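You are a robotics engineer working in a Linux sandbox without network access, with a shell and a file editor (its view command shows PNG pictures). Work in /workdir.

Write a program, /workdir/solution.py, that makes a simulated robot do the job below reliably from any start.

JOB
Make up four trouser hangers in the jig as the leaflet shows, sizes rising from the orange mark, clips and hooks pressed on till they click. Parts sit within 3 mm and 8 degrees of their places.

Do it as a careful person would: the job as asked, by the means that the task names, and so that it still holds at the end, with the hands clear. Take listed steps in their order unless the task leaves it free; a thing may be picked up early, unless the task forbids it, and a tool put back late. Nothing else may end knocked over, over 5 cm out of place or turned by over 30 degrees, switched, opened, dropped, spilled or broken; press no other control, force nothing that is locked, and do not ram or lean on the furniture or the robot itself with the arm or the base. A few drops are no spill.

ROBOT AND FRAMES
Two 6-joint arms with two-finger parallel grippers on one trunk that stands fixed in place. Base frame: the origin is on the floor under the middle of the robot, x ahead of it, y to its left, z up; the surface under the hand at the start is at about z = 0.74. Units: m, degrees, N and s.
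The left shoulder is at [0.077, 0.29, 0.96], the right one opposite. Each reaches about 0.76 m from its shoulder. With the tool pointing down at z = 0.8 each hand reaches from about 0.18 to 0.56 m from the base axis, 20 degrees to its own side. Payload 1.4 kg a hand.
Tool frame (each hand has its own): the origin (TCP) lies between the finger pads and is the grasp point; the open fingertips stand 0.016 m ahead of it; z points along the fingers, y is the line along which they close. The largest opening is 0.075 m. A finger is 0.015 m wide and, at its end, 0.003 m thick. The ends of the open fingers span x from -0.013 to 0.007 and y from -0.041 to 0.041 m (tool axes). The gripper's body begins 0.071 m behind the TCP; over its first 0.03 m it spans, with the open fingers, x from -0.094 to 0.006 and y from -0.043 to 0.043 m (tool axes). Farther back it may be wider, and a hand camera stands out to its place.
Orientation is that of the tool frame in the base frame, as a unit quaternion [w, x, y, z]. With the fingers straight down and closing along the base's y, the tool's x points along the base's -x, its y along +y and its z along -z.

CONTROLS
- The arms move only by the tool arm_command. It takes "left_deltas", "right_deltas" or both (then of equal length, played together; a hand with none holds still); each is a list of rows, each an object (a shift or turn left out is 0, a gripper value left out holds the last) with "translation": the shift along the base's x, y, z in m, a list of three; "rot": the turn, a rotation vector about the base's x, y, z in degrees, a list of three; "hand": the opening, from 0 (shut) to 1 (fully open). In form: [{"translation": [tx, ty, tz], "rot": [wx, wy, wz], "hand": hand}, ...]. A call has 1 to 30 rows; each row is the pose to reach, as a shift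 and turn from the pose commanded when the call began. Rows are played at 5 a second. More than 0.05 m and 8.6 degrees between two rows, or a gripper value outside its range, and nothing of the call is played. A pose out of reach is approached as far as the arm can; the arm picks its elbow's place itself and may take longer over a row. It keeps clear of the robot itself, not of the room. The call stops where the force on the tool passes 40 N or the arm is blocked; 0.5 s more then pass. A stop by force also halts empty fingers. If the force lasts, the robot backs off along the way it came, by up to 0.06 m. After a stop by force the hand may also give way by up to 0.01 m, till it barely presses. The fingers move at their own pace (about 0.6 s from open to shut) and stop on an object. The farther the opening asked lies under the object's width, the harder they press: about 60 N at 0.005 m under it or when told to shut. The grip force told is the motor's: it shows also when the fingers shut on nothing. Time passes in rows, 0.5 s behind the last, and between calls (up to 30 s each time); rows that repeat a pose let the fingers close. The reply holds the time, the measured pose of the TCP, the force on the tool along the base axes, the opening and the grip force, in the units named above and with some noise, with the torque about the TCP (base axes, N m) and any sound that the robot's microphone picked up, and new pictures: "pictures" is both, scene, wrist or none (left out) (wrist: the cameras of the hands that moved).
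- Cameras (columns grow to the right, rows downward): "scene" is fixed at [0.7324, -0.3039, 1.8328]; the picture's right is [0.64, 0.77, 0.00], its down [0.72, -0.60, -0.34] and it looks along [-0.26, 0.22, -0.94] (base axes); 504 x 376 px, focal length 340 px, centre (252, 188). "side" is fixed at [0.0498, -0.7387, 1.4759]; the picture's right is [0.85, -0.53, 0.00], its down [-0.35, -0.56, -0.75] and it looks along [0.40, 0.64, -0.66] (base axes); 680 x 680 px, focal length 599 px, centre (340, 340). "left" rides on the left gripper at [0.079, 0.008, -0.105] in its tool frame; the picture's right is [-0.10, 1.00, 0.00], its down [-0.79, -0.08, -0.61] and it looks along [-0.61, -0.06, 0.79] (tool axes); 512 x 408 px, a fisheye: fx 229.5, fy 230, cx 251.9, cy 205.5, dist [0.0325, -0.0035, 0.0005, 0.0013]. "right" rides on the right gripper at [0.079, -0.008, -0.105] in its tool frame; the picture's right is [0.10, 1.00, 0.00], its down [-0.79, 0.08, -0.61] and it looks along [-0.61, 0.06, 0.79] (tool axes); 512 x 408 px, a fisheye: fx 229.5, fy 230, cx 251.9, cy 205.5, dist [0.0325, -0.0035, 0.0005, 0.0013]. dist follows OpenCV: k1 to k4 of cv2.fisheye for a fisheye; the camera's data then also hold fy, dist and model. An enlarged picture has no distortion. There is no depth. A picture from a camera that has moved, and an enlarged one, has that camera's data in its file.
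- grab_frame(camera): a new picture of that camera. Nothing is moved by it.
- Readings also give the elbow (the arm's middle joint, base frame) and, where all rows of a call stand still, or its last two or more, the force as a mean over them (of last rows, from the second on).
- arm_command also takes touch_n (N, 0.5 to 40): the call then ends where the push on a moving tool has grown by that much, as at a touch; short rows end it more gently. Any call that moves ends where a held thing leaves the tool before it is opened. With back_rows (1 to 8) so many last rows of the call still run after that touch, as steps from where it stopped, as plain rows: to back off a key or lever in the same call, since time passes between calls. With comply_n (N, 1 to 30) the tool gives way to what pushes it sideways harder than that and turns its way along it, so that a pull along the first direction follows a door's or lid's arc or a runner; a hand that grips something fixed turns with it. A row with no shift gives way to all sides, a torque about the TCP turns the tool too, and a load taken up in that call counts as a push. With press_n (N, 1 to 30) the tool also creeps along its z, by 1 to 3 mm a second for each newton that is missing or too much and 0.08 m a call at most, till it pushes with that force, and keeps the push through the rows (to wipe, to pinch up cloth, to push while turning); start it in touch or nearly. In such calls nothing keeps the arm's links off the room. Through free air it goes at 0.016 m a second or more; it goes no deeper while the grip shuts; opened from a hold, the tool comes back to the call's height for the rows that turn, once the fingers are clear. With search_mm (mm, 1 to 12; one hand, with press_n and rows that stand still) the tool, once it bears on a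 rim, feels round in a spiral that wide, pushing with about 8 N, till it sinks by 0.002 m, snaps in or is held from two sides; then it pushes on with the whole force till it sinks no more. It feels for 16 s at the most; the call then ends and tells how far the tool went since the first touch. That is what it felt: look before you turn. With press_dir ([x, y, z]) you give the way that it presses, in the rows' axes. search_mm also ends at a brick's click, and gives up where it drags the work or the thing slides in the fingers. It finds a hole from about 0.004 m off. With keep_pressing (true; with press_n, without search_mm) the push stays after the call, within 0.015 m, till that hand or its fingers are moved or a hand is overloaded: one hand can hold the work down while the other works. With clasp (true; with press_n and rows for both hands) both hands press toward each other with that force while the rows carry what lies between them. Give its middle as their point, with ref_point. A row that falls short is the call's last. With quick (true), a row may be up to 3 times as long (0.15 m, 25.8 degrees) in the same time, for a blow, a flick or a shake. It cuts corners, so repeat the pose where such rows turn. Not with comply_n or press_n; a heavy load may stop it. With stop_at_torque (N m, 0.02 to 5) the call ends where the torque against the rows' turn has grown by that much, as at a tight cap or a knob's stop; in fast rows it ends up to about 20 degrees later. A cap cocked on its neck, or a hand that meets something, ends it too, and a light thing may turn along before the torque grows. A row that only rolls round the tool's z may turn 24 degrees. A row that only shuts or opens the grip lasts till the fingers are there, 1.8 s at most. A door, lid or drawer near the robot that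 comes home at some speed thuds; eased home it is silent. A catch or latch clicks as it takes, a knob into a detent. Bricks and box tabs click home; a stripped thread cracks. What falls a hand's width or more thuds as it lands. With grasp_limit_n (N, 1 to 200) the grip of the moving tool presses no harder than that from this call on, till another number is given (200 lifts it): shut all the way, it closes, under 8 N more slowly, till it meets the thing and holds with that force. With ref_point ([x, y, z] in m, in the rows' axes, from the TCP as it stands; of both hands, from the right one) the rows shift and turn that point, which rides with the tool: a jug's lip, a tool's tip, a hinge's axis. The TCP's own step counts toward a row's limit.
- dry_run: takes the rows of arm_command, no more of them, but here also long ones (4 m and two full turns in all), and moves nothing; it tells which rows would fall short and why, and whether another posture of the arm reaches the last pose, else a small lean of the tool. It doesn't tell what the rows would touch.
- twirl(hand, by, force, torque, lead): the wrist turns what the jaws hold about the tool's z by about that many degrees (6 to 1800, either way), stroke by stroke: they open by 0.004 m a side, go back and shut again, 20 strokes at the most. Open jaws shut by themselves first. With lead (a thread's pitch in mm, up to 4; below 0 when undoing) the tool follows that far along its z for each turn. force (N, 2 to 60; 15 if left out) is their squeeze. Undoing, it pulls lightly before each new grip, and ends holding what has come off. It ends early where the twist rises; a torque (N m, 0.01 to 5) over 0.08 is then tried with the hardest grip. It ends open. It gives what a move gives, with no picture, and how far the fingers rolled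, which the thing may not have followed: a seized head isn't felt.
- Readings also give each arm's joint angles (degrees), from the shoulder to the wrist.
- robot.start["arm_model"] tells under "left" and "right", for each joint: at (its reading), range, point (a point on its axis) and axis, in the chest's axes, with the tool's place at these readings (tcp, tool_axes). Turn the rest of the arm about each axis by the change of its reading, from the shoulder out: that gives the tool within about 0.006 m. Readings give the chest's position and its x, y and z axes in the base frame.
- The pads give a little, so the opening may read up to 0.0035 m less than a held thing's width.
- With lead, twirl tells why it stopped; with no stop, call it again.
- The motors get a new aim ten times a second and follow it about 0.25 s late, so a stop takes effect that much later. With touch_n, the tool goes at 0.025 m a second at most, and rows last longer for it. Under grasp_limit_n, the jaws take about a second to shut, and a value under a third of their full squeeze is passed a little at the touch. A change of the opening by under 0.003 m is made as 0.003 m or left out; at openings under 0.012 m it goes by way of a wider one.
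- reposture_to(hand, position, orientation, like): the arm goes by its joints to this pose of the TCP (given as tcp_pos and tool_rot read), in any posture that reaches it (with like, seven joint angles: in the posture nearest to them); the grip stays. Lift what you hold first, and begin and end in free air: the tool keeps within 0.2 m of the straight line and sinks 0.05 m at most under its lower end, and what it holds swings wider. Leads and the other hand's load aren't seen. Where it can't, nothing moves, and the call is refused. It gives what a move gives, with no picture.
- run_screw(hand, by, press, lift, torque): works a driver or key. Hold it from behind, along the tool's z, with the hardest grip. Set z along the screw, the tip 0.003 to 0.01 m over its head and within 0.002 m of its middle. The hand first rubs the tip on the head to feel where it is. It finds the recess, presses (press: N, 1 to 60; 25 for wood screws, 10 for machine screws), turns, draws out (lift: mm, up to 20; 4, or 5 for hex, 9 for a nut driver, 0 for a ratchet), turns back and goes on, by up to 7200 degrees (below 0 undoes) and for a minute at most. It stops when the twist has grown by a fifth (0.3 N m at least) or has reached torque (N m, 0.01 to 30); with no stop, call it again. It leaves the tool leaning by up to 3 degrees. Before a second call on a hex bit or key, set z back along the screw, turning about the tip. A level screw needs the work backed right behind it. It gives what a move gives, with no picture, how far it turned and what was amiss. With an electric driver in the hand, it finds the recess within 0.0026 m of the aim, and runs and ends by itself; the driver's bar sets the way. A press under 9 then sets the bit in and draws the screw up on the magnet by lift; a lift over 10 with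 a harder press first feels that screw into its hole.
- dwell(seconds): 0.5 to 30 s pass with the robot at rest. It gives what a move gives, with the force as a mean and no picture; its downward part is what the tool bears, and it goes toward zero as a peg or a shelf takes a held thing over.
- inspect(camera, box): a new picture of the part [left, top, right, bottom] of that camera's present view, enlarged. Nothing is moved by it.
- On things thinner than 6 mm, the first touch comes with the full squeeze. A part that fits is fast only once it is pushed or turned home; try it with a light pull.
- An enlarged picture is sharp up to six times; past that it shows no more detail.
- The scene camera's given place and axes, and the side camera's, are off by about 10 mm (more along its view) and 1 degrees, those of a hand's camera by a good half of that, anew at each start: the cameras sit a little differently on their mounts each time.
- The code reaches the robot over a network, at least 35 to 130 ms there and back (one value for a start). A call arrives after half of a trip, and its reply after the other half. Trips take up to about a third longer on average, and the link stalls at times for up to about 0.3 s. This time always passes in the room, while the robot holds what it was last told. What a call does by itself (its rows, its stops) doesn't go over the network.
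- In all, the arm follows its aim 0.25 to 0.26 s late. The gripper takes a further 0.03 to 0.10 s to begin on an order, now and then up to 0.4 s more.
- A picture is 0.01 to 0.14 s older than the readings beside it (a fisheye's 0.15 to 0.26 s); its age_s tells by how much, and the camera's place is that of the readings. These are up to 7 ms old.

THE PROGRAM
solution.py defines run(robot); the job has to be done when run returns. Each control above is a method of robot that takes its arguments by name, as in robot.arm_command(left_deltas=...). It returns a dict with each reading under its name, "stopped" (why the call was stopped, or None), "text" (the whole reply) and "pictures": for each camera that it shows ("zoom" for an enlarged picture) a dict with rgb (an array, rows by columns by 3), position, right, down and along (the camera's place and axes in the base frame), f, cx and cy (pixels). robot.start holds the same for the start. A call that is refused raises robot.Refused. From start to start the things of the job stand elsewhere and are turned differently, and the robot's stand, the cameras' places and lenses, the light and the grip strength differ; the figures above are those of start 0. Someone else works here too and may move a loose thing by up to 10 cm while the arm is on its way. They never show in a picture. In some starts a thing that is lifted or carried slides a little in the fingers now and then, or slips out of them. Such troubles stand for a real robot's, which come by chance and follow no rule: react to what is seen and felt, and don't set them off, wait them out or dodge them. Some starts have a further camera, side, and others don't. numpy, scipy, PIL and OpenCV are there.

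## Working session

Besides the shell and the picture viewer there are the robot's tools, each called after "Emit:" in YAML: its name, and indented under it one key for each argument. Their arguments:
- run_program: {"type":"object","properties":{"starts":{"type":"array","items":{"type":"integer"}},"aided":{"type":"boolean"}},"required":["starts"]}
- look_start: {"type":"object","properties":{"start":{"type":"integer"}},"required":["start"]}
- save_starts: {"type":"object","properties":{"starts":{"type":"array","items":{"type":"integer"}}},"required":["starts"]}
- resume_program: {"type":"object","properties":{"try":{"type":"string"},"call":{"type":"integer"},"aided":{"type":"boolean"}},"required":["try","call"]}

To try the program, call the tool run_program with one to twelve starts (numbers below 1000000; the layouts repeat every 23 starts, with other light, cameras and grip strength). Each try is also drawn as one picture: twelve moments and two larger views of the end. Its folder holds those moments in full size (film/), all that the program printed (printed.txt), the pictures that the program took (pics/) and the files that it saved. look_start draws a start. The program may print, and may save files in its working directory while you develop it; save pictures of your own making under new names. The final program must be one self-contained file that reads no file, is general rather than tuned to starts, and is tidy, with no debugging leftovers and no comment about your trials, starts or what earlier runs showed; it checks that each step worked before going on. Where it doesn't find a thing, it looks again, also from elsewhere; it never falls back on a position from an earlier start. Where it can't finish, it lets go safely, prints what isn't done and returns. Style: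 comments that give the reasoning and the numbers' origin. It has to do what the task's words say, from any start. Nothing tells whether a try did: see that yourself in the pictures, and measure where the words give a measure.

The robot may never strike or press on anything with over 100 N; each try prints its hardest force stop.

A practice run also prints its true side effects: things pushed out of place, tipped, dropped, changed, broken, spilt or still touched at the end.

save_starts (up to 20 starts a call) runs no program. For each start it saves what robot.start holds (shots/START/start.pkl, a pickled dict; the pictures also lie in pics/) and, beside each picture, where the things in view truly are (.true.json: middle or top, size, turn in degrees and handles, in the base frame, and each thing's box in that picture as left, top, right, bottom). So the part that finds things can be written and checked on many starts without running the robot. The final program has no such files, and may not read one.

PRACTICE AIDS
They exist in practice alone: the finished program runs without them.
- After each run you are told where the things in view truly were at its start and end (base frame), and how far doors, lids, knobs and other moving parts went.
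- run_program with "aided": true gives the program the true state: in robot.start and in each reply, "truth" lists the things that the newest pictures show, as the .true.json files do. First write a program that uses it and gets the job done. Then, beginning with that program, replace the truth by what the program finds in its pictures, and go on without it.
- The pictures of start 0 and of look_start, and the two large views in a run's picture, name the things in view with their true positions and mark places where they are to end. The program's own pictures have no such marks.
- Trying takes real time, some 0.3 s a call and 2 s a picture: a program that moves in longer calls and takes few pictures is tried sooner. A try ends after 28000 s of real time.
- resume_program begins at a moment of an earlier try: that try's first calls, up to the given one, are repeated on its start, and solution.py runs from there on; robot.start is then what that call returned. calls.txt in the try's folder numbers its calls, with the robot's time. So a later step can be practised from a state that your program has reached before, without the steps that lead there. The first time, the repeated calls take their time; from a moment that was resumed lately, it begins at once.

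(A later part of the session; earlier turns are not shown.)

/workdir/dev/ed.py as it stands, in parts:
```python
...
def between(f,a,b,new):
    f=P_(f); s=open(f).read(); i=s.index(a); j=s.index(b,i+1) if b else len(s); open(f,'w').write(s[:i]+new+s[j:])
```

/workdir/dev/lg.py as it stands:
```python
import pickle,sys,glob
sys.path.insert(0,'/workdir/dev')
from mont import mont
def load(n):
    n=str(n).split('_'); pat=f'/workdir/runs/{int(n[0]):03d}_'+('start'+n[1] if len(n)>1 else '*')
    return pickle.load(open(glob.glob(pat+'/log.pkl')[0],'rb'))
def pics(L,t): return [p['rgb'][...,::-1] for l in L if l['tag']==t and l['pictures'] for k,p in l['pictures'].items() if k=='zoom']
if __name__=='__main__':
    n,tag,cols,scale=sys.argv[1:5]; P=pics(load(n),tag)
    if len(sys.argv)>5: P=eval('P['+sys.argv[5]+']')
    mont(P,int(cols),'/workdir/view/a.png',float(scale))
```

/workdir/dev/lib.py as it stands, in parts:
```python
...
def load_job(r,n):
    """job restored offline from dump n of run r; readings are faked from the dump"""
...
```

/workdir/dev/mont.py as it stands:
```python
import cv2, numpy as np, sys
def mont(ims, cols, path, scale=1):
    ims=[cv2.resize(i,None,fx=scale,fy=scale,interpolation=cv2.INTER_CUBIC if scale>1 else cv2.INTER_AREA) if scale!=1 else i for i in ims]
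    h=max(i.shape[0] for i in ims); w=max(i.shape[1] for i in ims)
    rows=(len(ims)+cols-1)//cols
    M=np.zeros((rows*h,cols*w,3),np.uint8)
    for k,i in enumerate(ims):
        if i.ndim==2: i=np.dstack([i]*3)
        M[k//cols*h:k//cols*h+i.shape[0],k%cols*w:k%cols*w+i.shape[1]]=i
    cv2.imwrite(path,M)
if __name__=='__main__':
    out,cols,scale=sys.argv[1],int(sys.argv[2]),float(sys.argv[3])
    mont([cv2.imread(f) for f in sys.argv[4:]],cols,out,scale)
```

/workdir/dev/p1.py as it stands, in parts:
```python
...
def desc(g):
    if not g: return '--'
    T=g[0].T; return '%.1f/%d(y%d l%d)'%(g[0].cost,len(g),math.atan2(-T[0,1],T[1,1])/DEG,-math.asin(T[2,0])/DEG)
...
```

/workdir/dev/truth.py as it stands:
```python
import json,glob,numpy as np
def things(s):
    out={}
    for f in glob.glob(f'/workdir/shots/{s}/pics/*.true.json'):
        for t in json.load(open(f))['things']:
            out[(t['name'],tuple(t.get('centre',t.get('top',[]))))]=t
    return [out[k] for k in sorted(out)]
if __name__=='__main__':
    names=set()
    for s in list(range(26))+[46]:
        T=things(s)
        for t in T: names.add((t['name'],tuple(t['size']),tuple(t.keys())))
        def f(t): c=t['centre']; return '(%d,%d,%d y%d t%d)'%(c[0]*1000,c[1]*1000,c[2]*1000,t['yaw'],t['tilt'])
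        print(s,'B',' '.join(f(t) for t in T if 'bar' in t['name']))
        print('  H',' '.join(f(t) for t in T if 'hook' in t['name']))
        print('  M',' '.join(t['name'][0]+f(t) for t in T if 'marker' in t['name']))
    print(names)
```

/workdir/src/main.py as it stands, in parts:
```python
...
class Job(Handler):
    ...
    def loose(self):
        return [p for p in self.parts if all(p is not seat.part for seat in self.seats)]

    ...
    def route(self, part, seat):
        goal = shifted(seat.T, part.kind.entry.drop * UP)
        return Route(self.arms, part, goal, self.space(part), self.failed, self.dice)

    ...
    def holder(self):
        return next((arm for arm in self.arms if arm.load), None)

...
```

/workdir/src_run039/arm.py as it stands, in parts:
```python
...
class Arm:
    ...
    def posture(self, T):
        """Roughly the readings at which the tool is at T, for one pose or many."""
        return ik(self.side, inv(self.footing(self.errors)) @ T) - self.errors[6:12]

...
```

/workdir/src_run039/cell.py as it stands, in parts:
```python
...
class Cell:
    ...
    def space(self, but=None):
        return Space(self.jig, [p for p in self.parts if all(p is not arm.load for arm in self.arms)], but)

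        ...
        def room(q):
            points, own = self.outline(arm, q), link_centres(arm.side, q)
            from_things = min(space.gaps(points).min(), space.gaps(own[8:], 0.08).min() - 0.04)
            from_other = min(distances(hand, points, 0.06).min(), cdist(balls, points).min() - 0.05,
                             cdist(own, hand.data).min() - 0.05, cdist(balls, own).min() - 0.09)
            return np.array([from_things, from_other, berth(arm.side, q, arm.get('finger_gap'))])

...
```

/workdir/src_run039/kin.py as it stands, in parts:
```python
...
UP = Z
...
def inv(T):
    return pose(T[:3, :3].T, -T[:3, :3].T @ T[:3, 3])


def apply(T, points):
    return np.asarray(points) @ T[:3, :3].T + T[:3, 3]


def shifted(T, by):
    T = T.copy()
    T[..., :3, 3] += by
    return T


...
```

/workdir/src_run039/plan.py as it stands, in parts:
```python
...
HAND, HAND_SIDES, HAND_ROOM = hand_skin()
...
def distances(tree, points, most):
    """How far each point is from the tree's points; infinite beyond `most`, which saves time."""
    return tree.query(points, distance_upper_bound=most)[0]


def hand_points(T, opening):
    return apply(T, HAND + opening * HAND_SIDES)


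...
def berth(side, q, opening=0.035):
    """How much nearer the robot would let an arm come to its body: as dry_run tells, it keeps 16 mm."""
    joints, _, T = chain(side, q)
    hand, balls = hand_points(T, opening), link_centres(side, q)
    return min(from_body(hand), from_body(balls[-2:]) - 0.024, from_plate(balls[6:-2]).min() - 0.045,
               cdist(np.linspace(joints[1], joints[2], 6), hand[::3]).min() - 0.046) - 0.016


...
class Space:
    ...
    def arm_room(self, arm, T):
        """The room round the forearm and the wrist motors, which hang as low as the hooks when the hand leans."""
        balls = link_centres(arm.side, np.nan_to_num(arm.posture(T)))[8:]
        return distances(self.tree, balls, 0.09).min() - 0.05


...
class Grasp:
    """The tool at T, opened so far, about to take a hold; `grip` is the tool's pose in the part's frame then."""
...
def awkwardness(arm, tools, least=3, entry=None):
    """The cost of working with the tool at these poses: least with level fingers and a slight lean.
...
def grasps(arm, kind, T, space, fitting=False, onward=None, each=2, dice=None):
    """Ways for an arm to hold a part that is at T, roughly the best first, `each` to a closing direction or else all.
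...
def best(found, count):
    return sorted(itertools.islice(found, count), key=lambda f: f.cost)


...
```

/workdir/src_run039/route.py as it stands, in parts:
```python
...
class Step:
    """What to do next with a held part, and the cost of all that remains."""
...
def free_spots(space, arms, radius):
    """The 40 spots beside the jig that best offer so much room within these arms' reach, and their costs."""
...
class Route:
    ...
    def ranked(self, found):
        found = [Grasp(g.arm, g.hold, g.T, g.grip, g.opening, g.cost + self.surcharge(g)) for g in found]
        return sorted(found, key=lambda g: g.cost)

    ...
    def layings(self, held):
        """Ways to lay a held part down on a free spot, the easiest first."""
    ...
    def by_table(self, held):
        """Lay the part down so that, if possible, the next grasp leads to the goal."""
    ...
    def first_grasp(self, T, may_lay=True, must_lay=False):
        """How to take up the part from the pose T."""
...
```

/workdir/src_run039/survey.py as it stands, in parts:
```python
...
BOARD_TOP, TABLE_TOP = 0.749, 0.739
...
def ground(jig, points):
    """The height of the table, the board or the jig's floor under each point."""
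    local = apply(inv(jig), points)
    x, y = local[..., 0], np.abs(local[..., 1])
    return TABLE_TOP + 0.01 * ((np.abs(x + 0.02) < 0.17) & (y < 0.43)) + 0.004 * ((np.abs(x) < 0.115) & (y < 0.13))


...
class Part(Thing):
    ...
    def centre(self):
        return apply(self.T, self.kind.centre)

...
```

```bash
cd /workdir/dev && cat > x262.py <<'E'
from lib import *
for n in (580,595,615,625):
    job,seat=load_job('39_262',n)
    print('---',n,seat.name,'jig',job.jig[:3,3])
    for p in job.loose(): print('   ',p.kind.name,apply(inv(job.jig),p.centre())*1000, p.T[:3,2])
    arm=job.holder()
    part=arm.load if arm else [p for p in job.loose() if p.kind is seat.kind][0]
    r=job.route(part,seat)
    spots,c=free_spots(r.space,r.arms,0.06)
    print('spots',np.unique(np.round(apply(inv(job.jig),spots)[:,:2]*1000).astype(int),axis=0).tolist(),c.min(),c.max())
    if arm:
        t=time.time(); L=list(itertools.islice(r.layings(arm.held),50)); print(len(L),time.time()-t)
        for s in L[:10]: print(round(s.cost,1),apply(inv(job.jig),s.place[:3,3])*1000,s.place[:3,2])
        print(arm.held.grip)
    else:
        t=time.time(); s=r.first_grasp(part.T); print(s.what,s.cost,time.time()-t)
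        picks=r.ranked(g for a in r.arms for g in best(grasps(a,part.kind,part.T,r.space,each=4),25))
        print(len(picks))
        for g in picks[:50]: print(round(g.cost,1),desc(g),next(r.layings(g),Step()).cost)
E
python3 x262.py 2>&1 | cut -c1-600
```

```text
--- 580 blue marker jig [0.38 0.02 0.75]
    yellow marker [  26.38 -215.24    8.25] [0.   0.02 1.  ]
    green marker [ 138.84 -397.74    8.32] [-0.04 -0.02  1.  ]
    blue marker [ 170.2  -326.71   35.81] [ 0.99 -0.11 -0.  ]
    hook [121.11 360.82   6.34] [ 0.15  0.98 -0.12]
    hook [ 69.22 310.71   6.19] [-0.49  0.86 -0.12]
    hook [123.63 276.37   6.12] [ 0.52  0.85 -0.13]
    hook [ 76.56 228.08   6.23] [-0.96  0.25 -0.11]
spots [[-100, 180], [-100, 200], [-80, 180], [-60, 180], [-40, 180], [-20, 180], [0, -300], [0, -280], [0, 180], [20, -360], [20, -340], [20, -320], [20, -300], [20, -280], [20, 180], [40, -360], [40, -340], [40, -320], [40, -300], [40, -280], [60, -360], [60, -340], [60, -320], [60, -300], [60, -280], [80, -360], [80, -340], [80, -320], [80, -300], [80, -280], [80, -260], [80, -180], [100, -320], [100, -300], [100, -280], [100, -260], [100, -240], [100, -220], [100, -200], [100, -180]] 1.6151661400700938 2.390856572136406
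50 0.1954805850982666
13.9 [ 101.41 -207.88   11.5 ] [-0.17  0.98  0.  ]
13.9 [  76.02 -266.94   11.5 ] [0.5  0.87 0.  ]
14.0 [  92.49 -202.75   11.5 ] [0.94 0.34 0.  ]
14.0 [  12.   -300.02   11.5 ] [1. 0. 0.]
14.0 [  93.88 -205.16   11.5 ] [0.77 0.64 0.  ]
14.0 [  13.86 -294.87   11.5 ] [ 0.77 -0.64  0.  ]
14.0 [  78.63 -267.88   11.5 ] [0.17 0.98 0.  ]
14.1 [  41.41 -307.88   11.5 ] [-0.17  0.98  0.  ]
14.1 [  15.98 -313.08   11.5 ] [ 0.5  -0.87  0.  ]
14.1 [  53.88 -285.16   11.5 ] [0.77 0.64 0.  ]
[[ 0.34  0.03  0.94 -0.01]
 [-0.01  1.   -0.03  0.  ]
 [-0.94  0.    0.34  0.01]
 [ 0.    0.    0.    1.  ]]
--- 595 blue marker jig [0.38 0.02 0.75]
    yellow marker [  26.38 -215.24    8.25] [0.   0.02 1.  ]
    green marker [ 138.84 -397.74    8.32] [-0.04 -0.02  1.  ]
    blue marker [  98.81 -201.24   46.32] [ 0.77  0.64 -0.01]
    hook [121.11 360.82   6.34] [ 0.15  0.98 -0.12]
    hook [ 69.22 310.71   6.19] [-0.49  0.86 -0.12]
    hook [123.63 276.37   6.12] [ 0.52  0.85 -0.13]
    hook [ 76.56 228.08   6.23] [-0.96  0.25 -0.11]
spots [[-100, 180], [-100, 200], [-80, 180], [-60, 180], [-40, 180], [-20, 180], [0, -300], [0, -280], [0, 180], [20, -360], [20, -340], [20, -320], [20, -300], [20, -280], [20, 180], [40, -360], [40, -340], [40, -320], [40, -300], [40, -280], [60, -360], [60, -340], [60, -320], [60, -300], [60, -280], [80, -360], [80, -340], [80, -320], [80, -300], [80, -280], [80, -260], [80, -180], [100, -320], [100, -300], [100, -280], [100, -260], [100, -240], [100, -220], [100, -200], [100, -180]] 1.6151661400700938 2.390856572136406
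0 0.1851658821105957
[[ 0.   -0.02  1.   -0.01]
 [ 0.    1.    0.02 -0.  ]
 [-1.    0.    0.    0.01]
 [ 0.    0.    0.    1.  ]]
--- 615 blue marker jig [0.38 0.02 0.75]
    yellow marker [  26.38 -215.24    8.25] [0.   0.02 1.  ]
    green marker [ 138.84 -397.74    8.32] [-0.04 -0.02  1.  ]
    hook [121.11 360.82   6.34] [ 0.15  0.98 -0.12]
    hook [ 69.22 310.71   6.19] [-0.49  0.86 -0.12]
    hook [123.63 276.37   6.12] [ 0.52  0.85 -0.13]
    hook [ 76.56 228.08   6.23] [-0.96  0.25 -0.11]
    blue marker [  77.78 -309.94    8.36] [ 0.02 -0.   -1.  ]
spots [[-100, 180], [-100, 200], [-80, 180], [-60, 180], [-40, 180], [-20, 180], [0, -300], [0, -280], [0, 180], [20, -360], [20, -340], [20, -320], [20, -300], [20, -280], [20, 180], [40, -360], [40, -340], [40, -320], [40, -300], [40, -280], [60, -360], [60, -340], [60, -320], [60, -300], [60, -280], [80, -360], [80, -340], [80, -320], [80, -300], [80, -280], [80, -260], [80, -180], [100, -320], [100, -300], [100, -280], [100, -260], [100, -240], [100, -220], [100, -200], [100, -180]] 1.6151661400700938 2.390856572136406
None inf 1.6135337352752686
25
0.0 R hold[0. 0. 9.] w22 y-14 l14 t0 inf
0.0 R hold[0. 0. 9.] w22 y0 l14 t0 inf
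0.0 R hold[0. 0. 9.] w22 y-29 l14 t0 inf
0.0 R hold[0. 0. 9.] w22 y14 l14 t0 inf
0.0 R hold[0. 0. 9.] w22 y-44 l14 t0 inf
0.0 R hold[0. 0. 9.] w22 y29 l14 t0 inf
0.0 R hold[0. 0. 9.] w22 y-59 l14 t0 inf
0.0 R hold[0. 0. 9.] w22 y44 l14 t0 inf
0.0 R hold[0. 0. 9.] w22 y-74 l14 t0 inf
0.0 R hold[0. 0. 9.] w22 y59 l14 t0 inf
0.0 R hold[0. 0. 9.] w22 y-89 l14 t0 inf
0.0 R hold[0. 0. 9.] w22 y90 l14 t0 inf
0.0 R hold[0. 0. 9.] w22 y75 l14 t0 inf
0.0 R hold[0. 0. 9.] w22 y105 l10 t0 inf
0.0 R hold[0. 0. 9.] w22 y-104 l10 t0 inf
0.1 R hold[0. 0. 9.] w22 y-14 l29 t0 inf
0.1 R hold[0. 0. 9.] w22 y-14 l0 t0 inf
0.1 R hold[0. 0. 9.] w22 y0 l29 t0 inf
0.1 R hold[0. 0. 9.] w22 y0 l0 t0 inf
0.1 R hold[0. 0. 9.] w22 y-29 l29 t0 inf
0.1 R hold[0. 0. 9.] w22 y-29 l0 t0 inf
0.1 R hold[0. 0. 9.] w22 y14 l29 t0 inf
0.1 R hold[0. 0. 9.] w22 y14 l0 t0 inf
0.1 R hold[0. 0. 9.] w22 y-44 l29 t0 inf
0.1 R hold[0. 0. 9.] w22 y-44 l0 t0 inf
--- 625 blue marker jig [0.38 0.02 0.75]
    yellow marker [  26.38 -215.24    8.25] [0.   0.02 1.  ]
    green marker [ 138.84 -397.74    8.32] [-0.04 -0.02  1.  ]
    hook [121.11 360.82   6.34] [ 0.15  0.98 -0.12]
    hook [ 69.22 310.71   6.19] [-0.49  0.86 -0.12]
    hook [123.63 276.37   6.12] [ 0.52  0.85 -0.13]
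    hook [ 76.56 228.08   6.23] [-0.96  0.25 -0.11]
    blue marker [  77.42 -308.42    8.45] [ 0.03  0.02 -1.  ]
spots [[-100, 180], [-100, 200], [-80, 180], [-60, 180], [-40, 180], [-20, 180], [0, -300], [0, -280], [0, 180], [20, -360], [20, -340], [20, -320], [20, -300], [20, -280], [20, 180], [40, -360], [40, -340], [40, -320], [40, -300], [40, -280], [60, -360], [60, -340], [60, -320], [60, -300], [60, -280], [80, -360], [80, -340], [80, -320], [80, -300], [80, -280], [80, -260], [80, -180], [100, -320], [100, -300], [100, -280], [100, -260], [100, -240], [100, -220], [100, -200], [100, -180]] 1.6151661400700938 2.390856572136406
None inf 1.6356310844421387
25
0.0 R hold[0. 0. 9.] w22 y44 l14 t0 inf
0.0 R hold[0. 0. 9.] w22 y29 l15 t0 inf
0.0 R hold[0. 0. 9.] w22 y59 l15 t0 inf
0.0 R hold[0. 0. 9.] w22 y14 l14 t0 inf
0.0 R hold[0. 0. 9.] w22 y74 l14 t-1 inf
0.0 R hold[0. 0. 9.] w22 y0 l14 t1 inf
0.0 R hold[0. 0. 9.] w22 y89 l14 t-1 inf
0.0 R hold[0. 0. 9.] w22 y-90 l14 t1 inf
0.0 R hold[0. 0. 9.] w22 y-15 l14 t1 inf
0.0 R hold[0. 0. 9.] w22 y-75 l14 t1 inf
0.0 R hold[0. 0. 9.] w22 y-30 l14 t1 inf
0.0 R hold[0. 0. 9.] w22 y-60 l14 t1 inf
0.0 R hold[0. 0. 9.] w22 y-45 l14 t1 inf
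0.0 R hold[0. 0. 9.] w22 y-105 l10 t1 inf
0.0 R hold[0. 0. 9.] w22 y104 l10 t-1 inf
0.1 R hold[0. 0. 9.] w22 y44 l29 t0 inf
0.1 R hold[0. 0. 9.] w22 y44 l0 t0 inf
0.1 R hold[0. 0. 9.] w22 y29 l29 t0 inf
0.1 R hold[0. 0. 9.] w22 y29 l0 t0 inf
0.1 R hold[0. 0. 9.] w22 y59 l29 t0 inf
0.1 R hold[0. 0. 9.] w22 y59 l0 t0 inf
0.1 R hold[0. 0. 9.] w22 y14 l29 t0 inf
0.1 R hold[0. 0. 9.] w22 y14 l0 t0 inf
0.1 R hold[0. 0. 9.] w22 y74 l29 t-1 inf
0.1 R hold[0. 0. 9.] w22 y74 l0 t-1 inf
```

```bash
cd /workdir && for d in runs/03[4579]_start*; do grep -B8 "step lay\|step None" $d/out.txt | grep -E "examine .*marker|step (lay|None).*hold\[0 0 [89]\]|route lay.*hold\[0 0 [89]\]|step None" | sed "s|^|${d#runs/} |" | cut -c1-150; done | head -70; grep -n "def let_rest" -A22 src/survey.py
```

```text
034_start139 c629 p134 examine red marker [71 70] [2.2 -1.2 -0.1] at [116.3 -317.4 8.3] [0 -0 1] 0.5
034_start139 c629 p135 route lay 10.9 R hold[0 0 9] w22 y14 l40 t0
034_start139 c636 p137 step lay 11.5 R hold[0 0 9] w22 y33 l25 t3
034_start158 c653 p141 examine green marker [67 63] [0.2 1.8 0.1] at [-159.4 121.5 11.1] [-1 0 -0] -0.1
034_start158 c653 p142 route lay 13.5 L hold[0 0 9] w22 y13 l14 t0
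034_start158 c661 p144 step lay 17.6 L hold[0 0 9] w22 y-119 l15 t0
034_start158 c667 p144 examine green marker [81 81] [0.5 -0.6 -0.7] at [-139.4 178.9 10.3] [-1 -0 -0] -0.8
034_start158 c667 p145 route lay 11.1 L hold[0 0 9] w22 y-120 l-14 t0
034_start158 c674 p147 step lay 10.8 L hold[0 0 9] w22 y-40 l45 t0
035_start166 c691 p149 examine green marker [71 71] [0.1 1.1 0.2] at [169.4 -369 1.3] [-1 -0 -0] 1.0
035_start166 c691 p150 route lay 13.2 R hold[0 0 9] w22 y-1 l20 t0
035_start166 c700 p152 step lay 33.2 R hold[0 0 9] w22 y159 l20 t0
035_start166 c708 p152 examine green marker [78 78] [-5.4 1.4 0.2] at [-105 180.4 11.2] [-1 0 0] 0.6
035_start166 c708 p153 route lay 13.2 R hold[0 0 9] w22 y160 l14 t0
035_start166 c719 p155 step lay 33.3 R hold[0 0 9] w22 y140 l14 t0
035_start166 c726 p155 examine green marker [65 65] [-2.7 2 0.1] at [-102.5 182.8 11.1] [-1 -0 -0] 0.2
035_start166 c726 p156 route lay 13.2 L hold[0 0 9] w22 y-41 l10 t0
035_start166 c735 p158 step lay 33.2 L hold[0 0 9] w22 y59 l10 t0
035_start166 c741 p158 examine green marker [76 76] [1.6 0.5 0] at [-118.7 180.5 11] [-1 -0 0] 0.0
035_start166 c741 p159 route lay 13.3 L hold[0 0 9] w22 y-119 l14 t0
035_start166 c749 p161 step lay 33.2 L hold[0 0 9] w22 y-120 l14 t1
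035_start166 c755 p161 examine green marker [66 66] [0.9 -0.3 -0.5] at [-118.3 178.3 10.5] [-1 0 0] -0.6
035_start166 c755 p162 route lay 13.3 L hold[0 0 9] w22 y-120 l14 t0
035_start166 c762 p164 step lay 33.2 L hold[0 0 9] w22 y60 l15 t0
035_start166 c768 p164 examine green marker [31 58] [7.9 -3.6 -0] at [-92.5 176.3 11] [-1 0 0] -0.2
035_start166 c768 p165 route lay 10.8 L hold[0 0 9] w22 y59 l-14 t0
035_start166 c776 p167 step lay 10.6 L hold[0 0 9] w22 y-120 l45 t0
035_start169 c636 p135 examine yellow marker [74 74] [-2.3 -1.2 0.1] at [-213.8 -401.4 1.1] [-1 0 -0] 2.5
035_start169 c636 p136 route lay 14.6 R hold[0 0 8] w16 y-78 l14 t0
035_start169 c645 p138 step lay 17.5 R hold[0 0 8] w16 y9 l15 t0
035_start176 c535 p117 examine red marker [76 75] [1.8 -0.5 -0.9] at [162.3 -180.5 2.9] [-0.6 0.1 0.8] 2.1
035_start176 c535 p118 route lay 12.1 R hold[0 0 9] w22 y13 l35 t0
035_start176 c543 p120 step lay 11.3 R hold[0 0 9] w22 y-7 l39 t-3
037_start184 c596 p133 examine green marker [78 77] [-2.3 -2.2 0.2] at [-215.4 -154.6 1.3] [-1 0 0] 0.6
037_start184 c596 p134 route lay 14.0 R hold[0 0 9] w22 y9 l10 t0
037_start184 c603 p136 step lay 17.4 R hold[0 0 9] w22 y20 l10 t0
037_start184 c609 p136 examine green marker [68 68] [1.4 -0.9 -0.1] at [-159.4 39.2 10.9] [-1 0 -0] -0.3
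037_start184 c609 p137 route lay 11.5 R hold[0 0 9] w22 y18 l45 t0
037_start184 c617 p139 step lay 11.3 R hold[0 0 9] w22 y159 l-14 t0
037_start185 c607 p129 examine red marker [68 67] [4.5 -4.3 0] at [116.5 -319.1 8.3] [0 -0 1] 0.5
037_start185 c607 p130 route lay 10.8 R hold[0 0 9] w22 y14 l40 t0
037_start185 c614 p132 step lay 11.8 R hold[0 0 9] w22 y34 l40 t0
037_start193 c644 p135 examine blue marker [62 62] [1.8 -2.8 0.3] at [172 -328.4 1.4] [-1 -0 0.1] 0.8
037_start193 c644 p136 route lay 13.8 R hold[0 0 9] w22 y-6 l20 t0
037_start193 c653 p138 step lay 33.9 R hold[0 0 9] w22 y0 l20 t0
037_start193 c659 p138 examine blue marker [65 65] [0.6 -0.7 -0.2] at [101.4 -200 10.8] [-1 0 0] -0.4
037_start193 c659 p139 route lay 13.8 R hold[0 0 9] w22 y0 l14 t0
037_start193 c667 p141 step lay 33.9 R hold[0 0 9] w22 y-39 l15 t0
037_start193 c673 p141 examine blue marker [61 62] [0.3 -1.3 -0.4] at [99.2 -202.2 10.6] [-1 0 0] -0.6
037_start193 c673 p142 route lay 11.8 R hold[0 0 9] w22 y-40 l-14 t0
037_start193 c682 p144 step lay 11.0 R hold[0 0 9] w22 y59 l44 t0
037_start204 c654 p141 examine green marker [74 73] [-4.9 0.2 0] at [-165.4 120 11.1] [-0.9 -0.5 -0] 0.2
037_start204 c654 p142 route lay 10.9 L hold[0 0 9] w22 y78 l-14 t0
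037_start204 c661 p144 step lay 10.8 L hold[0 0 9] w22 y-99 l44 t0
039_start253 c641 p132 examine green marker [73 73] [0.5 -0.8 -0] at [-215.6 -154.6 1.1] [-1 0 -0] 0.8
039_start253 c641 p133 route lay 14.0 R hold[0 0 9] w22 y10 l10 t0
039_start253 c649 p135 step lay 17.3 R hold[0 0 9] w22 y59 l10 t1
039_start253 c655 p135 examine green marker [63 63] [-0.3 0.3 -0.2] at [-160.7 20 10.8] [-1 -0 -0] -0.4
039_start253 c655 p136 route lay 11.5 R hold[0 0 9] w22 y58 l45 t0
039_start253 c663 p138 step lay 11.3 R hold[0 0 9] w22 y140 l-14 t0
039_start254 c606 p125 examine red marker [65 61] [-0.2 -2.7 -0.2] at [114.3 -318.6 8.1] [0 0 1] -0.2
039_start254 c606 p126 route lay 10.8 R hold[0 0 9] w22 y0 l40 t0
039_start254 c615 p128 step lay 11.6 R hold[0 0 9] w22 y98 l40 t0
039_start258 c634 p135 examine green marker [63 64] [-1.6 -2.9 0.1] at [170.8 -368.6 1.1] [-1 -0 0] 0.8
039_start258 c634 p136 route lay 13.3 R hold[0 0 9] w22 y-2 l20 t0
039_start258 c641 p138 step lay 33.2 R hold[0 0 9] w22 y119 l20 t0
039_start258 c647 p138 examine green marker [59 51] [0.5 3.2 -0.1] at [-100.1 182.7 10.9] [-1 -0 0] -0.3
039_start258 c647 p139 route lay 10.9 L hold[0 0 9] w22 y-60 l29 t0
039_start258 c655 p141 step lay 10.9 L hold[0 0 9] w22 y40 l-28 t0
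039_start262 c572 p124 examine blue marker [79 79] [-0.6 -2 0] at [170.5 -327.9 1.1] [-1 0 -0] 1.4
224:    def let_rest(self, jig):
225-        """Tilt and lower the part as its weight would, on the ground under it."""
226-        centre = self.centre()
227-        points = apply(self.T, self.kind.coarse)
228-        slopes = np.linspace(-1, 1, 25) * np.abs(np.linspace(-1, 1, 25)) * 0.3
229-        slopes = np.array([(a, b) for a in slopes for b in slopes])
230-        lift = ((ground(jig, points) - points[:, 2]) - slopes @ (points - centre)[:, :2].T).max(1)
231-        k = np.argmin(lift + 0.001 * norm(slopes, axis=1))
232-        self.T = pose(rot([slopes[k, 1], -slopes[k, 0], 0]), centre + [0, 0, lift[k]]) @ pose(None, -centre) @ self.T
233-
234-    def likeness(self, balance):
235-        """A function that tells how well the colours within and beyond an edge suit this part's outline."""
236-        def coloured(inside, outside):
237-            # Gloss pales a marker's colour toward its rim, so only the change across the edge counts.
238-            change = sum(w * (a - b) for w, a, b in zip(self.kind.hue, tints(inside), tints(outside)))
239-            return 0.1 + 0.9 * ramp(change, -0.02, 0.1)
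240-
241-        def grey(inside, outside):
242-            within, beyond = (colour_share(self.kind.name, rgb * balance) for rgb in (inside, outside))
243-            return 0.1 + 0.9 * ramp(within - beyond, -0.5, 0) * ramp(within, 0, 0.5)
244-
245-        return darker_inside if self.shape is CLIP else coloured if self.shape is MARKER else grey
246-
```

```bash
cd /workdir && cat src/cell.py
```

```text
# ---------------------------------------------------------------- moving about and looking
class Cell:
    """The two arms, the fixture and the parts as far as they are known."""

    def __init__(self, robot):
        self.link = Link(robot)
        self.arms = [Arm(self.link, side) for side in ('left', 'right')]
        self.parts, self.jig, self.dice = [], None, np.random.default_rng(0)

    def other(self, arm):
        return self.arms[arm is self.arms[0]]

    def space(self, but=None):
        return Space(self.jig, [p for p in self.parts if all(p is not arm.load for arm in self.arms)], but)

    def screens(self, arm, but=None):
        """What may hide things from an arm's camera, besides its own hand."""
        other = self.other(arm)
        return [Thing(JIG, self.jig), *other.hand_things(other.tool()), *(p for p in self.parts if p is not but)]

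    def outline(self, arm, q):
        """Points on an arm's hand and its load in the posture q."""
        T = arm.true_pose(q)
        points = hand_points(T, arm.get('finger_gap'))[::4]
        return np.vstack([points, apply(T @ inv(arm.held.grip), arm.load.kind.coarse[::3])]) if arm.load else points

    def ways(self, arm, start, goal):
        """Paths to try: the tool goes straight, then in ever higher arches, then by random detours."""
        share = np.linspace(0, 1, int(np.abs(goal - start).max() / (5 * DEG)) + 8)[:, None]
        plain = start + share * (goal - start)
        a, b = fk(arm.side, start)[:3, 3], fk(arm.side, goal)[:3, 3]
        # At an elbow of 50 degrees 25 mm of reach are left, which is enough whatever the arm's errors.
        low = np.r_[LOW[:2], min(start[2], goal[2], 50 * DEG), LOW[3:]]
        for height in (0, 0.025, 0.05, 0.09, 0.15):
            path = plain.copy()
            for q, aim in zip(path, a + share * (b - a) + height * np.minimum(1, 6 * share * (1 - share)) * UP):
                for _ in range(3):
                    at = fk(arm.side, q)[:3, 3]
                    J = jacobian(arm.side, q, at)[:, :3]
                    change = np.linalg.solve(J.T @ J + 0.004 * np.eye(3), J.T @ (aim - at))
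                    q[:3] = np.clip(q[:3] + change, low[:3], HIGH[:3])
            yield path
        for size in np.linspace(5, 50, 200) * DEG:
            detour = np.sin(share * math.pi * [1, 2]) @ (self.dice.normal(size=(2, 6)) * [[size], [size / 3]])
            yield np.clip(plain + detour, low, HIGH)

    def travel(self, arm, goal, opening=None, ask=True):
        """Take an arm to the posture `goal` on a path that touches nothing. With `ask` the other arm may make way."""
        other, space, start = self.other(arm), self.space(), arm.reading()[0]
        balls, hand = link_centres(other.side, other.reading()[0]), cKDTree(self.outline(other, other.reading()[0]))

        def room(q):
            points, own = self.outline(arm, q), link_centres(arm.side, q)
            from_things = min(space.gaps(points).min(), space.gaps(own[8:], 0.08).min() - 0.04)
            from_other = min(distances(hand, points, 0.06).min(), cdist(balls, points).min() - 0.05,
                             cdist(own, hand.data).min() - 0.05, cdist(balls, own).min() - 0.09)
            return np.array([from_things, from_other, berth(arm.side, q, arm.get('finger_gap'))])

        ends = [(np.minimum(room(q), 1) - 0.002, fk(arm.side, q)[:3, 3]) for q in (start, goal)]

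        def clear(q):
            # 18 mm from things, 40 mm from the other arm and 15 mm from the berth, but less near an end that is closer.
            at = fk(arm.side, q)[:3, 3]
            needs = [[0.018, 0.04, 0.015]] + [gap + 0.15 * norm(at - end) for gap, end in ends]
            return (room(q) > np.min(needs, 0)).all()

        may_ask = ask and not other.load
        ways = [] if may_ask and ends[1][0][1] < 0.05 else self.ways(arm, start, goal)
        for path in itertools.islice(ways, 5 if may_ask else None):
            if all(clear(q) for q in itertools.chain(path[3::4], path, (path[1:] + path[:-1]) / 2)):
                arm.follow(path[1:], opening=opening)
                if np.abs(arm.reading()[0] - goal).max() > 5 * DEG:
                    raise Trouble(f'the {arm.side} arm fell short')
                return
        if not may_ask:
            say('nopath', arm.side, start / DEG, goal / DEG, [gap * 1000 for gap, _ in ends])  #D
            raise Trouble('there is no free path')
        self.stand_by(other, 20 if abs(other.reading()[0][0] - parked(other.side, 20)[0]) > 4 * DEG else 70)
        self.travel(arm, goal, opening, ask=False)

    def stand_by(self, arm, heading=20):
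        goal = parked(arm.side, heading)
        if np.abs(arm.reading()[0] - goal).max() > 4 * DEG:
            self.travel(arm, goal, ask=False)

    def viewpoints(self, arm, target, near, far):
        """Reachable tool poses with the target in the hand camera's view, above the fingers, and the rays' slants."""
        angles = self.dice.uniform([-180, -55, -40], [180, 20, 40], (1500, 3))
        tools = np.tile(np.eye(4), (len(angles), 1, 1))
        tools[:, :3, :3] = Rotation.from_euler('ZYX', angles, degrees=True).as_matrix() @ DOWN
        rays = tools[:, :3, :3] @ ry(-14 * DEG) @ Z
        eyes = target - rays * self.dice.uniform(near, far, (len(rays), 1))
        tools[:, :3, 3] = eyes - tools[:, :3, :3] @ arm.mount()[:3, 3]
        good = (arm.ease(tools) > 6) & (tools[:, 2, 3] > BOARD_TOP + 0.06) & (tools[:, 0, 3] > 0.2)
        return tools[good], np.arccos(-rays[good, 2])

    def measure_mount(self, arm):
        """Where the hand camera sits, from the fingers that it sees at three openings."""
        cov = arm.errors_cov[:6, :6]
        for opening in (0.07, 0.008, 0.03):
            arm.grip(opening, rows=3)
            tips = [(0, s * (opening / 2 + 0.008), 0.016) for s in (-1, 1)]
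            view = arm.look(apply(arm.tool(), [*tips, (0, 0, -0.03)]), 0.012)
            view.T, view.cov, view.screens = arm.mount(), cov + spread(0.3, 0.05), []
            fingers = Shape([np.array(p) + [0, s * opening * 500, 0] for s in (-1, 1) for p in finger_pieces(s)[:2]])
            quality = Fit(view).observe(view, Thing(fingers, np.eye(4)), most=500)
            arm.errors[:6], cov = pose_error(view.T, arm.nominal_mount), view.cov
            say('mount', arm.side, round(quality, 2), arm.errors[:6] * U)  #D
        arm.errors_cov[:6, :6] = cov

    def sight_jig(self, arm, first=False, surprise=40):
        """Learn the arm's errors from its present view of the jig, unless it is too great a surprise (chi squared)."""
        fixture, H = Thing(JIG, self.jig), arm.slope(arm.camera, arm.errors)
        doubt = H @ arm.errors_cov @ H.T + spread(1.2, 0.3)
        view = arm.look(apply(self.jig, JIG_CORNERS), 0.05 if first else 0.015, 2 * doubt)
        view.screens += self.screens(arm)[1:]
        if first:
            # Centimetres may be missing as yet: the orange strip gives a better beginning.
            view.T = self.jig @ inv(spot_jig(view)[0]) @ view.T
            fixture.cov = spread((6, 6, 10), (3, 3, 2))
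            Fit(fixture).observe(view, fixture, need=0.2, most=500)
            view.T, view.cov, fixture.T = self.jig @ inv(fixture.T) @ view.T, spread(4, 1), self.jig
        quality = Fit(view).observe(view, fixture, most=600)
        off = pose_error(view.T, arm.camera())
        say('jig', arm.side, round(quality, 2), off * U, round(off @ np.linalg.solve(doubt + view.cov, off))); shot(view, [fixture], 'jig')  #D
        if quality < 0.38 or off @ np.linalg.solve(doubt + view.cov, off) > surprise:
            return None
        arm.learn(arm.camera, view.T, view.cov + spread(0.45, 0.1))
        return view

    def calibrate(self, arm):
        """Look at the jig from postures that tell most about the arm's errors."""
        def worth(T):
            q = arm.posture(T)
            H = arm.slope(lambda errors: arm.true_pose(q, errors) @ arm.mount(errors), arm.errors)
            return np.linalg.slogdet(H @ arm.errors_cov @ H.T + spread(0.5, 0.12))[1]

        floors = []
        for _ in range(12):
            tools, slants = self.viewpoints(arm, self.jig[:3, 3], 0.25 if floors else 0.33, 0.38)
            # The first look is from steeply above, and well within reach as the map is still rough.
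            tools = tools[slants < 47 * DEG] if floors else tools[np.argsort(slants + (arm.ease(tools) < 10))[:20]]
            space = self.space()
            tools = (T for T in tools if T[2, 3] > BOARD_TOP + 0.11 and roomy(space, arm, T))
            tools = list(itertools.islice(tools, 15))
            self.travel(arm, arm.posture(max(tools, key=worth) if floors else tools[0]))
            view = self.sight_jig(arm, first=not floors)
            if view:
                floors.append(self.floor_colour(view))
                self.anchor(self.arms[:self.arms.index(arm) + 1])
            if len(floors) == 6:
                balance = self.floor / np.median(floors, 0)
                arm.balance = balance / balance[1]
                return self.stand_by(arm)
        raise Trouble('a hand camera does not find the jig')

    def anchor(self, arms):
        """The scene camera's places are off by a centimetre or more, the hands' readings by millimetres only.

        So the map is moved to where these arms find it. That tells where their reach truly ends.
        """
        off = np.mean([arm.drift() for arm in arms], 0) * [1, 1, 0]
        self.jig, self.scene = shifted(self.jig, -off), shifted(self.scene, -off)
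        for part in self.parts:
            part.T = shifted(part.T, -off)
        for arm in arms:
            arm.errors[16:19] -= off

    def get_ready(self):
        for arm in self.arms:
            self.measure_mount(arm)
        self.survey()
        for arm in self.arms:
            self.calibrate(arm)
        self.take_stock()

    def floor_colour(self, view):
        grid = np.linspace(-0.07, 0.07, 9)
        colours = view.sample(view.rgb, view.project(apply(self.jig, box(grid, grid, (0.004,))))) + 1
        return np.median(colours / colours[:, 1:2], 0)

    def scene_pictures(self):
        """The scene camera's whole view and enlarged tiles of the table, each about 0.36 m wide."""
        whole = self.link.call('grab_frame', camera='scene')['pictures']['scene']
        view = View(whole, camera_pose(whole))
        centre = (spot_jig(view)[0] if self.jig is None else self.jig)[:3, 3]
        pixels = view.project(centre + box(np.arange(-0.27, 0.24, 0.01), np.arange(-0.51, 0.52, 0.01), (0,)))
        pixels = pixels[view.inside(pixels, 0)]
        size = (0.36 * view.f / norm(view.T[:3, 3] - centre) * np.array([1, 0.75])).astype(int)
        first = pixels.min(0).astype(int)
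        corners = np.minimum(first + np.unique(((pixels - first) // size).astype(int), axis=0) * size, view.size - size)
        tiles = np.c_[corners, corners + size].tolist()
        return [whole] + [self.link.call('inspect', camera='scene', box=tile)['pictures']['zoom'] for tile in tiles]

    def overview(self, pictures, jig, half, pixel):
        return from_above([View(p, self.scene) for p in pictures], jig @ pose(None, (-0.02, 0, 0)), half, pixel)

    def survey(self):
        """Find the fixture and the parts with the scene camera, the arms being out of the way."""
        for arm in self.arms:
            arm.follow([parked(arm.side, 70)])
        pictures = self.scene_pictures()
        self.scene = camera_pose(pictures[0])
        rough = spot_jig(View(pictures[0], self.scene))[0]
        ray = 0.015 * np.r_[rough[:3, 3] - self.scene[:3, 3], 0, 0, 0]
        fixture = Thing(JIG, rough, spread((3, 4, 1), 1.3) + np.outer(ray, ray))
        top = self.overview(pictures, rough, (0.22, 0.47), 0.001)
        for cov in (fixture.cov, spread(1, 0.2)):
            fixture.cov = cov
            quality = Fit(fixture).observe(top, fixture, need=0.2, most=700)
            say('fixture', round(quality, 2), pose_error(fixture.T, rough) * U)  #D
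        # The fixture is level: whatever tilt it shows is the camera's.
        self.jig = levelled(pose(fixture.T[:3, :3], rough[:3, 3]), BOARD_TOP)
        self.scene = self.jig @ inv(fixture.T) @ self.scene
        top = self.overview(pictures, self.jig, (0.26, 0.52), 0.0008)
        top.balance = table_balance(top, self.jig)
        self.floor = self.floor_colour(top) * top.balance
        found = find_parts(top, self.jig, KINDS, top.covered)
        self.parts = [p for kind in KINDS for p in [p for p in found if p.kind is kind][:kind.count]]
        say('survey', ' '.join(p.kind.name[:2] + '%d' % (100 * p.score) for p in self.parts)); shot(top, self.parts + [Thing(JIG, self.jig)], 'survey')  #D

    def look_down(self, target, radius):
        """A hand camera's picture of a round patch, from as straight above as an arm gets, and that arm."""
        space, options = self.space(), []
        for arm in self.arms:
            near = max(0.19, 2.2 * radius)
            tools, slants = self.viewpoints(arm, target, near, near + 0.1)
            costs = (4 * slants ** 2 + 0.25 * np.abs(arm.posture(tools) - arm.reading()[0]).max(1)
                     + 4 * norm(tools[:, :3, 3] - target, axis=1))
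            for k in np.argsort(costs):
                if roomy(space, arm, tools[k]) and in_sight((tools[k] @ arm.mount())[:3, 3], target):
                    options.append((costs[k], arm, tools[k]))
                    break
        if not options:
            raise Trouble('no hand camera gets a view of a place')
        _, arm, T = min(options, key=lambda o: o[0])
        other = self.other(arm)
        sight, q = np.linspace(target, apply(T, arm.mount()[:3, 3]), 8), other.reading()[0]
        if cdist(sight, np.vstack([self.outline(other, q), link_centres(other.side, q)])).min() < radius + 0.03:
            self.stand_by(other)
        self.travel(arm, arm.posture(T), 0.06)
        return arm.look(target + np.array(lathe([(radius, 0)], 8)), 0.005), arm

    def look_across(self, arm, points):
        """Bring the other hand's camera to where it sees some points from the side, across an arm's line of sight."""
        other, space, q, target = self.other(arm), self.space(), arm.reading()[0], points.mean(0)
        tools, slants = self.viewpoints(other, target, 0.2, 0.36)
        eyes = (tools @ other.mount())[:, :3, 3]
        far = norm(eyes - target, axis=1)
        across = norm(np.cross(eyes - target, unit(arm.camera()[:3, 3] - target)), axis=1) / far
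        screens, hand = [*self.screens(other), Thing(PLATE, np.eye(4))], cKDTree(self.outline(arm, q))
        for k in np.argsort(far / across ** 2 + 0.5 * (slants - 60 * DEG) ** 2)[:150]:
            posture = other.posture(tools[k])
            if (across[k] > 0.6 and distances(hand, self.outline(other, posture), 0.08).min() > 0.07
                    and arms_apart(arm, q, other, posture) > 0.05 and roomy(space, other, tools[k])
                    and not hidden_by(screens, eyes[k], points).any()):
                say('witness', round(1000 * far[k]), round(across[k], 2), round(slants[k] / DEG), unit(eyes[k] - target))  #D
                with contextlib.suppress(Trouble):
                    self.travel(other, posture, 0.06)
                    return True
                break
        say('NOTE no witness')  #D
        return False

    def finds_in(self, view, centre, radius, kinds, most):
        """Loose parts that a hand camera's picture may show round a point."""
        top = from_above([view], pose(None, (*centre[:2], BOARD_TOP)), (radius + 0.01,) * 2, 0.0008)
        coarse = top.ground[::4, ::4]
        # The jig's walls are left out, as they are dark and as wide as a clip.
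        top.balance, top.screens = view.balance, [*view.screens, Thing(WALLS, self.jig)]
        hidden = top.hidden(coarse.reshape(-1, 3)).reshape(coarse.shape[:2]).astype(np.uint8)
        allowed = top.covered & (cv2.resize(cv2.dilate(hidden, None), top.covered.shape[::-1]) == 0)
        return find_parts(top, self.jig, kinds, allowed & ~off_table(self.jig, top.ground), most)

    def is_known(self, part, but=None):
        return any(p.kind is part.kind and p is not but and norm(p.centre() - part.centre()) < 0.012
                   and overlap(part, p) > 0.5 for p in self.parts)

    def examine(self, part):
        """Look at a loose part from close by and settle how it lies. Tells whether it is there."""
        kind, centre = part.kind, part.centre()
        radius = norm(kind.coarse - kind.centre, axis=1).max() + 0.025
        view, arm = self.look_down(centre, radius)
        if kind is BARS and norm(centre - self.jig[:3, 3]) < 0.12:
            # What counts here is its place in the jig, which the same picture shows.
            view.cov = spread(2, 0.4)
            Fit(view).observe(view, Thing(JIG, self.jig), most=600)
        finds = self.finds_in(view, centre, radius, [kind], 4)
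        tries = [Part(kind, part.T)] + [p for p in finds if norm(p.centre() - centre) < 0.03]
        if kind is CLIPS:
            # From above, the two ends of a standing clip cannot be told apart.
            tries += [Part(kind, p.flipped()) for p in tries if abs(p.T[2, 2]) < 0.8]
        if kind is HOOKS:
            tries += [Part(kind, p.T @ pose(rz(math.pi))) for p in tries if p.T[2, 2] > 0.9]
        if kind in MARKERS:
            tries = [Part(kind, p.T if p.T[:3, 2] @ part.T[:3, 2] > 0 else p.flipped()) for p in tries]
        view.screens += self.screens(arm, part)
        poses, space = [p.T for p in tries], self.space(part)

        def tried(T, wider=1):
            each = Part(kind, T)
            each.doubt(wider * np.array([2, 2, 1.5]), wider * np.array((2, 2, 1) if kind is BARS else 4))
            walled_in = WALLS.holds(apply(inv(self.jig) @ each.match(view).T, kind.coarse)).mean() > 0.3
            floats = space.gaps(apply(each.T, kind.coarse)).min() > 0.008
            each.score *= not (walled_in or floats or self.is_known(each, part))
            return each

        tries = [tried(T) for T in poses]
        winner = max(tries, key=lambda p: p.score + 0.03 * (p is tries[0]))
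        if kind is BARS and winner.score < 0.75:
            raised = [tried(tried(T, 2).T) for T in propped(winner.T, view.T[:3, 3])]
            say('NOTE propped', round(100 * winner.score), round(100 * max(p.score for p in raised)))  #D
            winner = max(winner, *raised, key=lambda p: p.score + 0.03 * (p is winner))
        if winner.score < 0.45:
            # It may lean on something, with one end up to 2 cm higher than the other.
            tilts = self.dice.normal(size=(8, 3)) * [1, 1, 0.3] * min(0.007 / (radius - 0.025), 0.3)
            poses = [shifted(turned(T, rot(tilt), apply(T, kind.centre)), 0.005 * UP) for T in poses for tilt in tilts]
            leaning = [tried(tried(T, 2).T) for T in poses]
            say('NOTE leaning', round(100 * winner.score), round(100 * max(p.score for p in leaning)))  #D
            winner = max(winner, *leaning, key=lambda p: p.score + 0.07 * (p is winner))
        # A part does not hover: if it seems to, by a little, the camera is lower than was thought.
        points = apply(winner.T, kind.coarse)
        hover = (points[:, 2] - ground(self.jig, points)).min()
        winner.T = shifted(winner.T, -hover * (0 < hover < 0.005) * UP)
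        say('examine', kind.name, np.round([100 * p.score for p in tries]), (winner.centre() - centre) * 1000, 'at', apply(inv(self.jig), winner.centre()) * 1000, winner.T[2, :3], round(hover * 1000, 1)); shot(view, [winner], 'exam')  #D
        part.adopt(winner, view)
        part.hidden = view.hidden(points[::5] + 0.003 * UP).mean()
        return part.score > 0.38

    def lacking(self):
        return [kind for kind in KINDS if sum(p.kind is kind for p in self.parts) < kind.count]

    def admit(self, part, least):
        """Take a find into the map, if it stands a close look. The more of it is hidden, the better it must fit."""
        if part.kind in self.lacking() and not self.is_known(part):
            say('candidate', part.kind.name, round(part.score, 2))  #D
            with contextlib.suppress(Trouble):
                if self.examine(part) and part.score > least + 0.3 * part.hidden:
                    self.parts.append(part)

    def search(self, near=None):
        """Go over the table with the hand cameras until no part is missing, beginning at a point or along the edges."""
        spots, faint = apply(self.jig, box((-0.17, 0.15, -0.02), np.linspace(-0.4, 0.425, 6), (0,))), []
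        if near is not None:
            spots = sorted([np.r_[near[:2], BOARD_TOP], *spots], key=lambda spot: norm(spot - near))
        for spot in spots:
            if not self.lacking():
                return
            radius = 0.17 if BARS in self.lacking() else 0.135
            with contextlib.suppress(Trouble):
                for part in self.finds_in(self.look_down(spot, radius)[0], spot, radius, self.lacking(), 10):
                    if part.score > 0.33:
                        self.admit(part, 0.5)
                    if not self.is_known(part):
                        faint.append(part)
        # What fits less well gets its turn only when nothing better has shown up anywhere.
        for part in sorted(faint, key=lambda p: (p.kind not in self.lacking(), -p.score))[:12]:
            self.admit(part, 0.38)

    def take_stock(self):
        """Have a close look at what the scene camera left in doubt, and search for what it did not show."""
        # From afar the edge of the board can pass for a bar.
        for part in [p for p in self.parts if p.score < (0.6 if p.kind is BARS else 0.5)]:
            if not self.examine(part):
                self.parts.remove(part)
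        self.search()


def propped(T, eye):
    """Poses of a bar that look much like T from `eye`: upright or not, each end on the jig's floor or higher."""
    ends, heights = apply(T, [(0, -0.12, 0.009), (0, 0.12, 0.009)]), BOARD_TOP + np.array([0.013, 0.037, 0.061])
    for (a, b), *zs, roll in itertools.product((ends, ends[::-1]), heights[::2], heights, range(0, 360, 90)):
        c, d = (end + (z - end[2]) * (eye - end) / (eye - end)[2] for end, z in zip((a, b), zs))
        turn = rot(np.cross(unit(b - a), unit(d - c))) @ rot(unit(b - a) * roll * DEG)
        # It does not stay on its neck.
        if turn[2] @ T[:3, 2] > -0.5:
            yield shifted(turned(T, turn, a), c - a)


def roomy(space, arm, T):
    return (space.gaps(hand_points(T, 0.06)[::4], 0.04).min() > 0.03 and space.arm_room(arm, T) > 0.02
            and berth(arm.side, arm.posture(T), 0.06) > 0.03)


def parked(side, heading):
    """A posture with the hand drawn in above the table, swung outward by `heading` degrees."""
    return np.array([heading if side == 'left' else -heading, 15, 85, 75, 0, 0]) * DEG
```

```bash
cd /workdir && cat dev/ed.py && python3 - <<'E'
exec(open('/workdir/dev/ed.py').read())
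between('route','''        costs = costs + awkwardness(held.arm, places @ held.grip) + self.dice.random(len(costs))''','''    def by_table(self, held):''','''        arm, opening, space = held.arm, held.hold.width + 0.012, self.space
        costs = costs + awkwardness(arm, places @ held.grip) + self.dice.random(len(costs))
        places, costs = places[np.isfinite(costs)], costs[np.isfinite(costs)]
        # Where the hand itself would touch the board first, the part has to fall the last few millimetres.
        heights = places[:, 2] @ np.c_[hand_points(held.grip, opening), np.ones(len(HAND))].T - HAND_ROOM
        falls = np.maximum(BOARD_TOP + 0.0002 - heights.min(1), 0.001)
        costs = costs + 300 * falls
        for k in [k for k in np.argsort(costs) if falls[k] < 0.016][:3000]:
            tool, points = shifted(places[k] @ held.grip, falls[k] * UP), apply(places[k], self.kind.coarse)
            if (distances(space.tree, points, 0.01).min() > 0.007
                    and np.allclose(ground(space.jig, points), BOARD_TOP) and space.room(tool, opening) > 0
                    and berth(arm.side, arm.posture(tool), opening) > 0.012 and space.arm_room(arm, tool) > 0.005):
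                yield Step(8 + costs[k], 'lay', Grasp(arm, held.hold, tool, held.grip, opening, 0), places[k])

''')
E
sed -n 85,110p src/route.py
```

```text
import sys; sys.tracebacklimit=0
def P_(f): return '/workdir/'+(f if '.' in f else f'src/{f}.py')
def sub(f,*prs):
    f=P_(f); s=open(f).read()
    for a,b in zip(prs[::2],prs[1::2]):
        if a not in s: print('MISSING',f,a[:70])
        s=s.replace(a,b)
    open(f,'w').write(s)
def between(f,a,b,new):
    f=P_(f); s=open(f).read(); i=s.index(a); j=s.index(b,i+1) if b else len(s); open(f,'w').write(s[:i]+new+s[j:])
        """Poses in which the part could be let go on a free spot of the board, and their costs."""
        spots, spot_costs = free_spots(self.space, self.arms, 0.06)
        places, costs = [], []
        for R, cost in self.kind.releases:
            for yaw in range(0, 360, 20):
                T = pose(rz(yaw * DEG) @ R) @ pose(None, -self.kind.centre)
                lift = 0.0005 - apply(T, self.kind.shape.corners)[:, 2].min()
                places += [shifted(T, spot + lift * UP) for spot in spots]
                costs += list(spot_costs + cost)
        return np.array(places), np.array(costs)

    def layings(self, held):
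        """Ways to lay a held part down on a free spot, the easiest first."""
        places, costs = self.resting_places()
        arm, opening, space = held.arm, held.hold.width + 0.012, self.space
        costs = costs + awkwardness(arm, places @ held.grip) + self.dice.random(len(costs))
        places, costs = places[np.isfinite(costs)], costs[np.isfinite(costs)]
        # Where the hand itself would touch the board first, the part has to fall the last few millimetres.
        heights = places[:, 2] @ np.c_[hand_points(held.grip, opening), np.ones(len(HAND))].T - HAND_ROOM
        falls = np.maximum(BOARD_TOP + 0.0002 - heights.min(1), 0.001)
        costs = costs + 300 * falls
        for k in [k for k in np.argsort(costs) if falls[k] < 0.016][:3000]:
            tool, points = shifted(places[k] @ held.grip, falls[k] * UP), apply(places[k], self.kind.coarse)
            if (distances(space.tree, points, 0.01).min() > 0.007
                    and np.allclose(ground(space.jig, points), BOARD_TOP) and space.room(tool, opening) > 0
                    and berth(arm.side, arm.posture(tool), opening) > 0.012 and space.arm_room(arm, tool) > 0.005):
```

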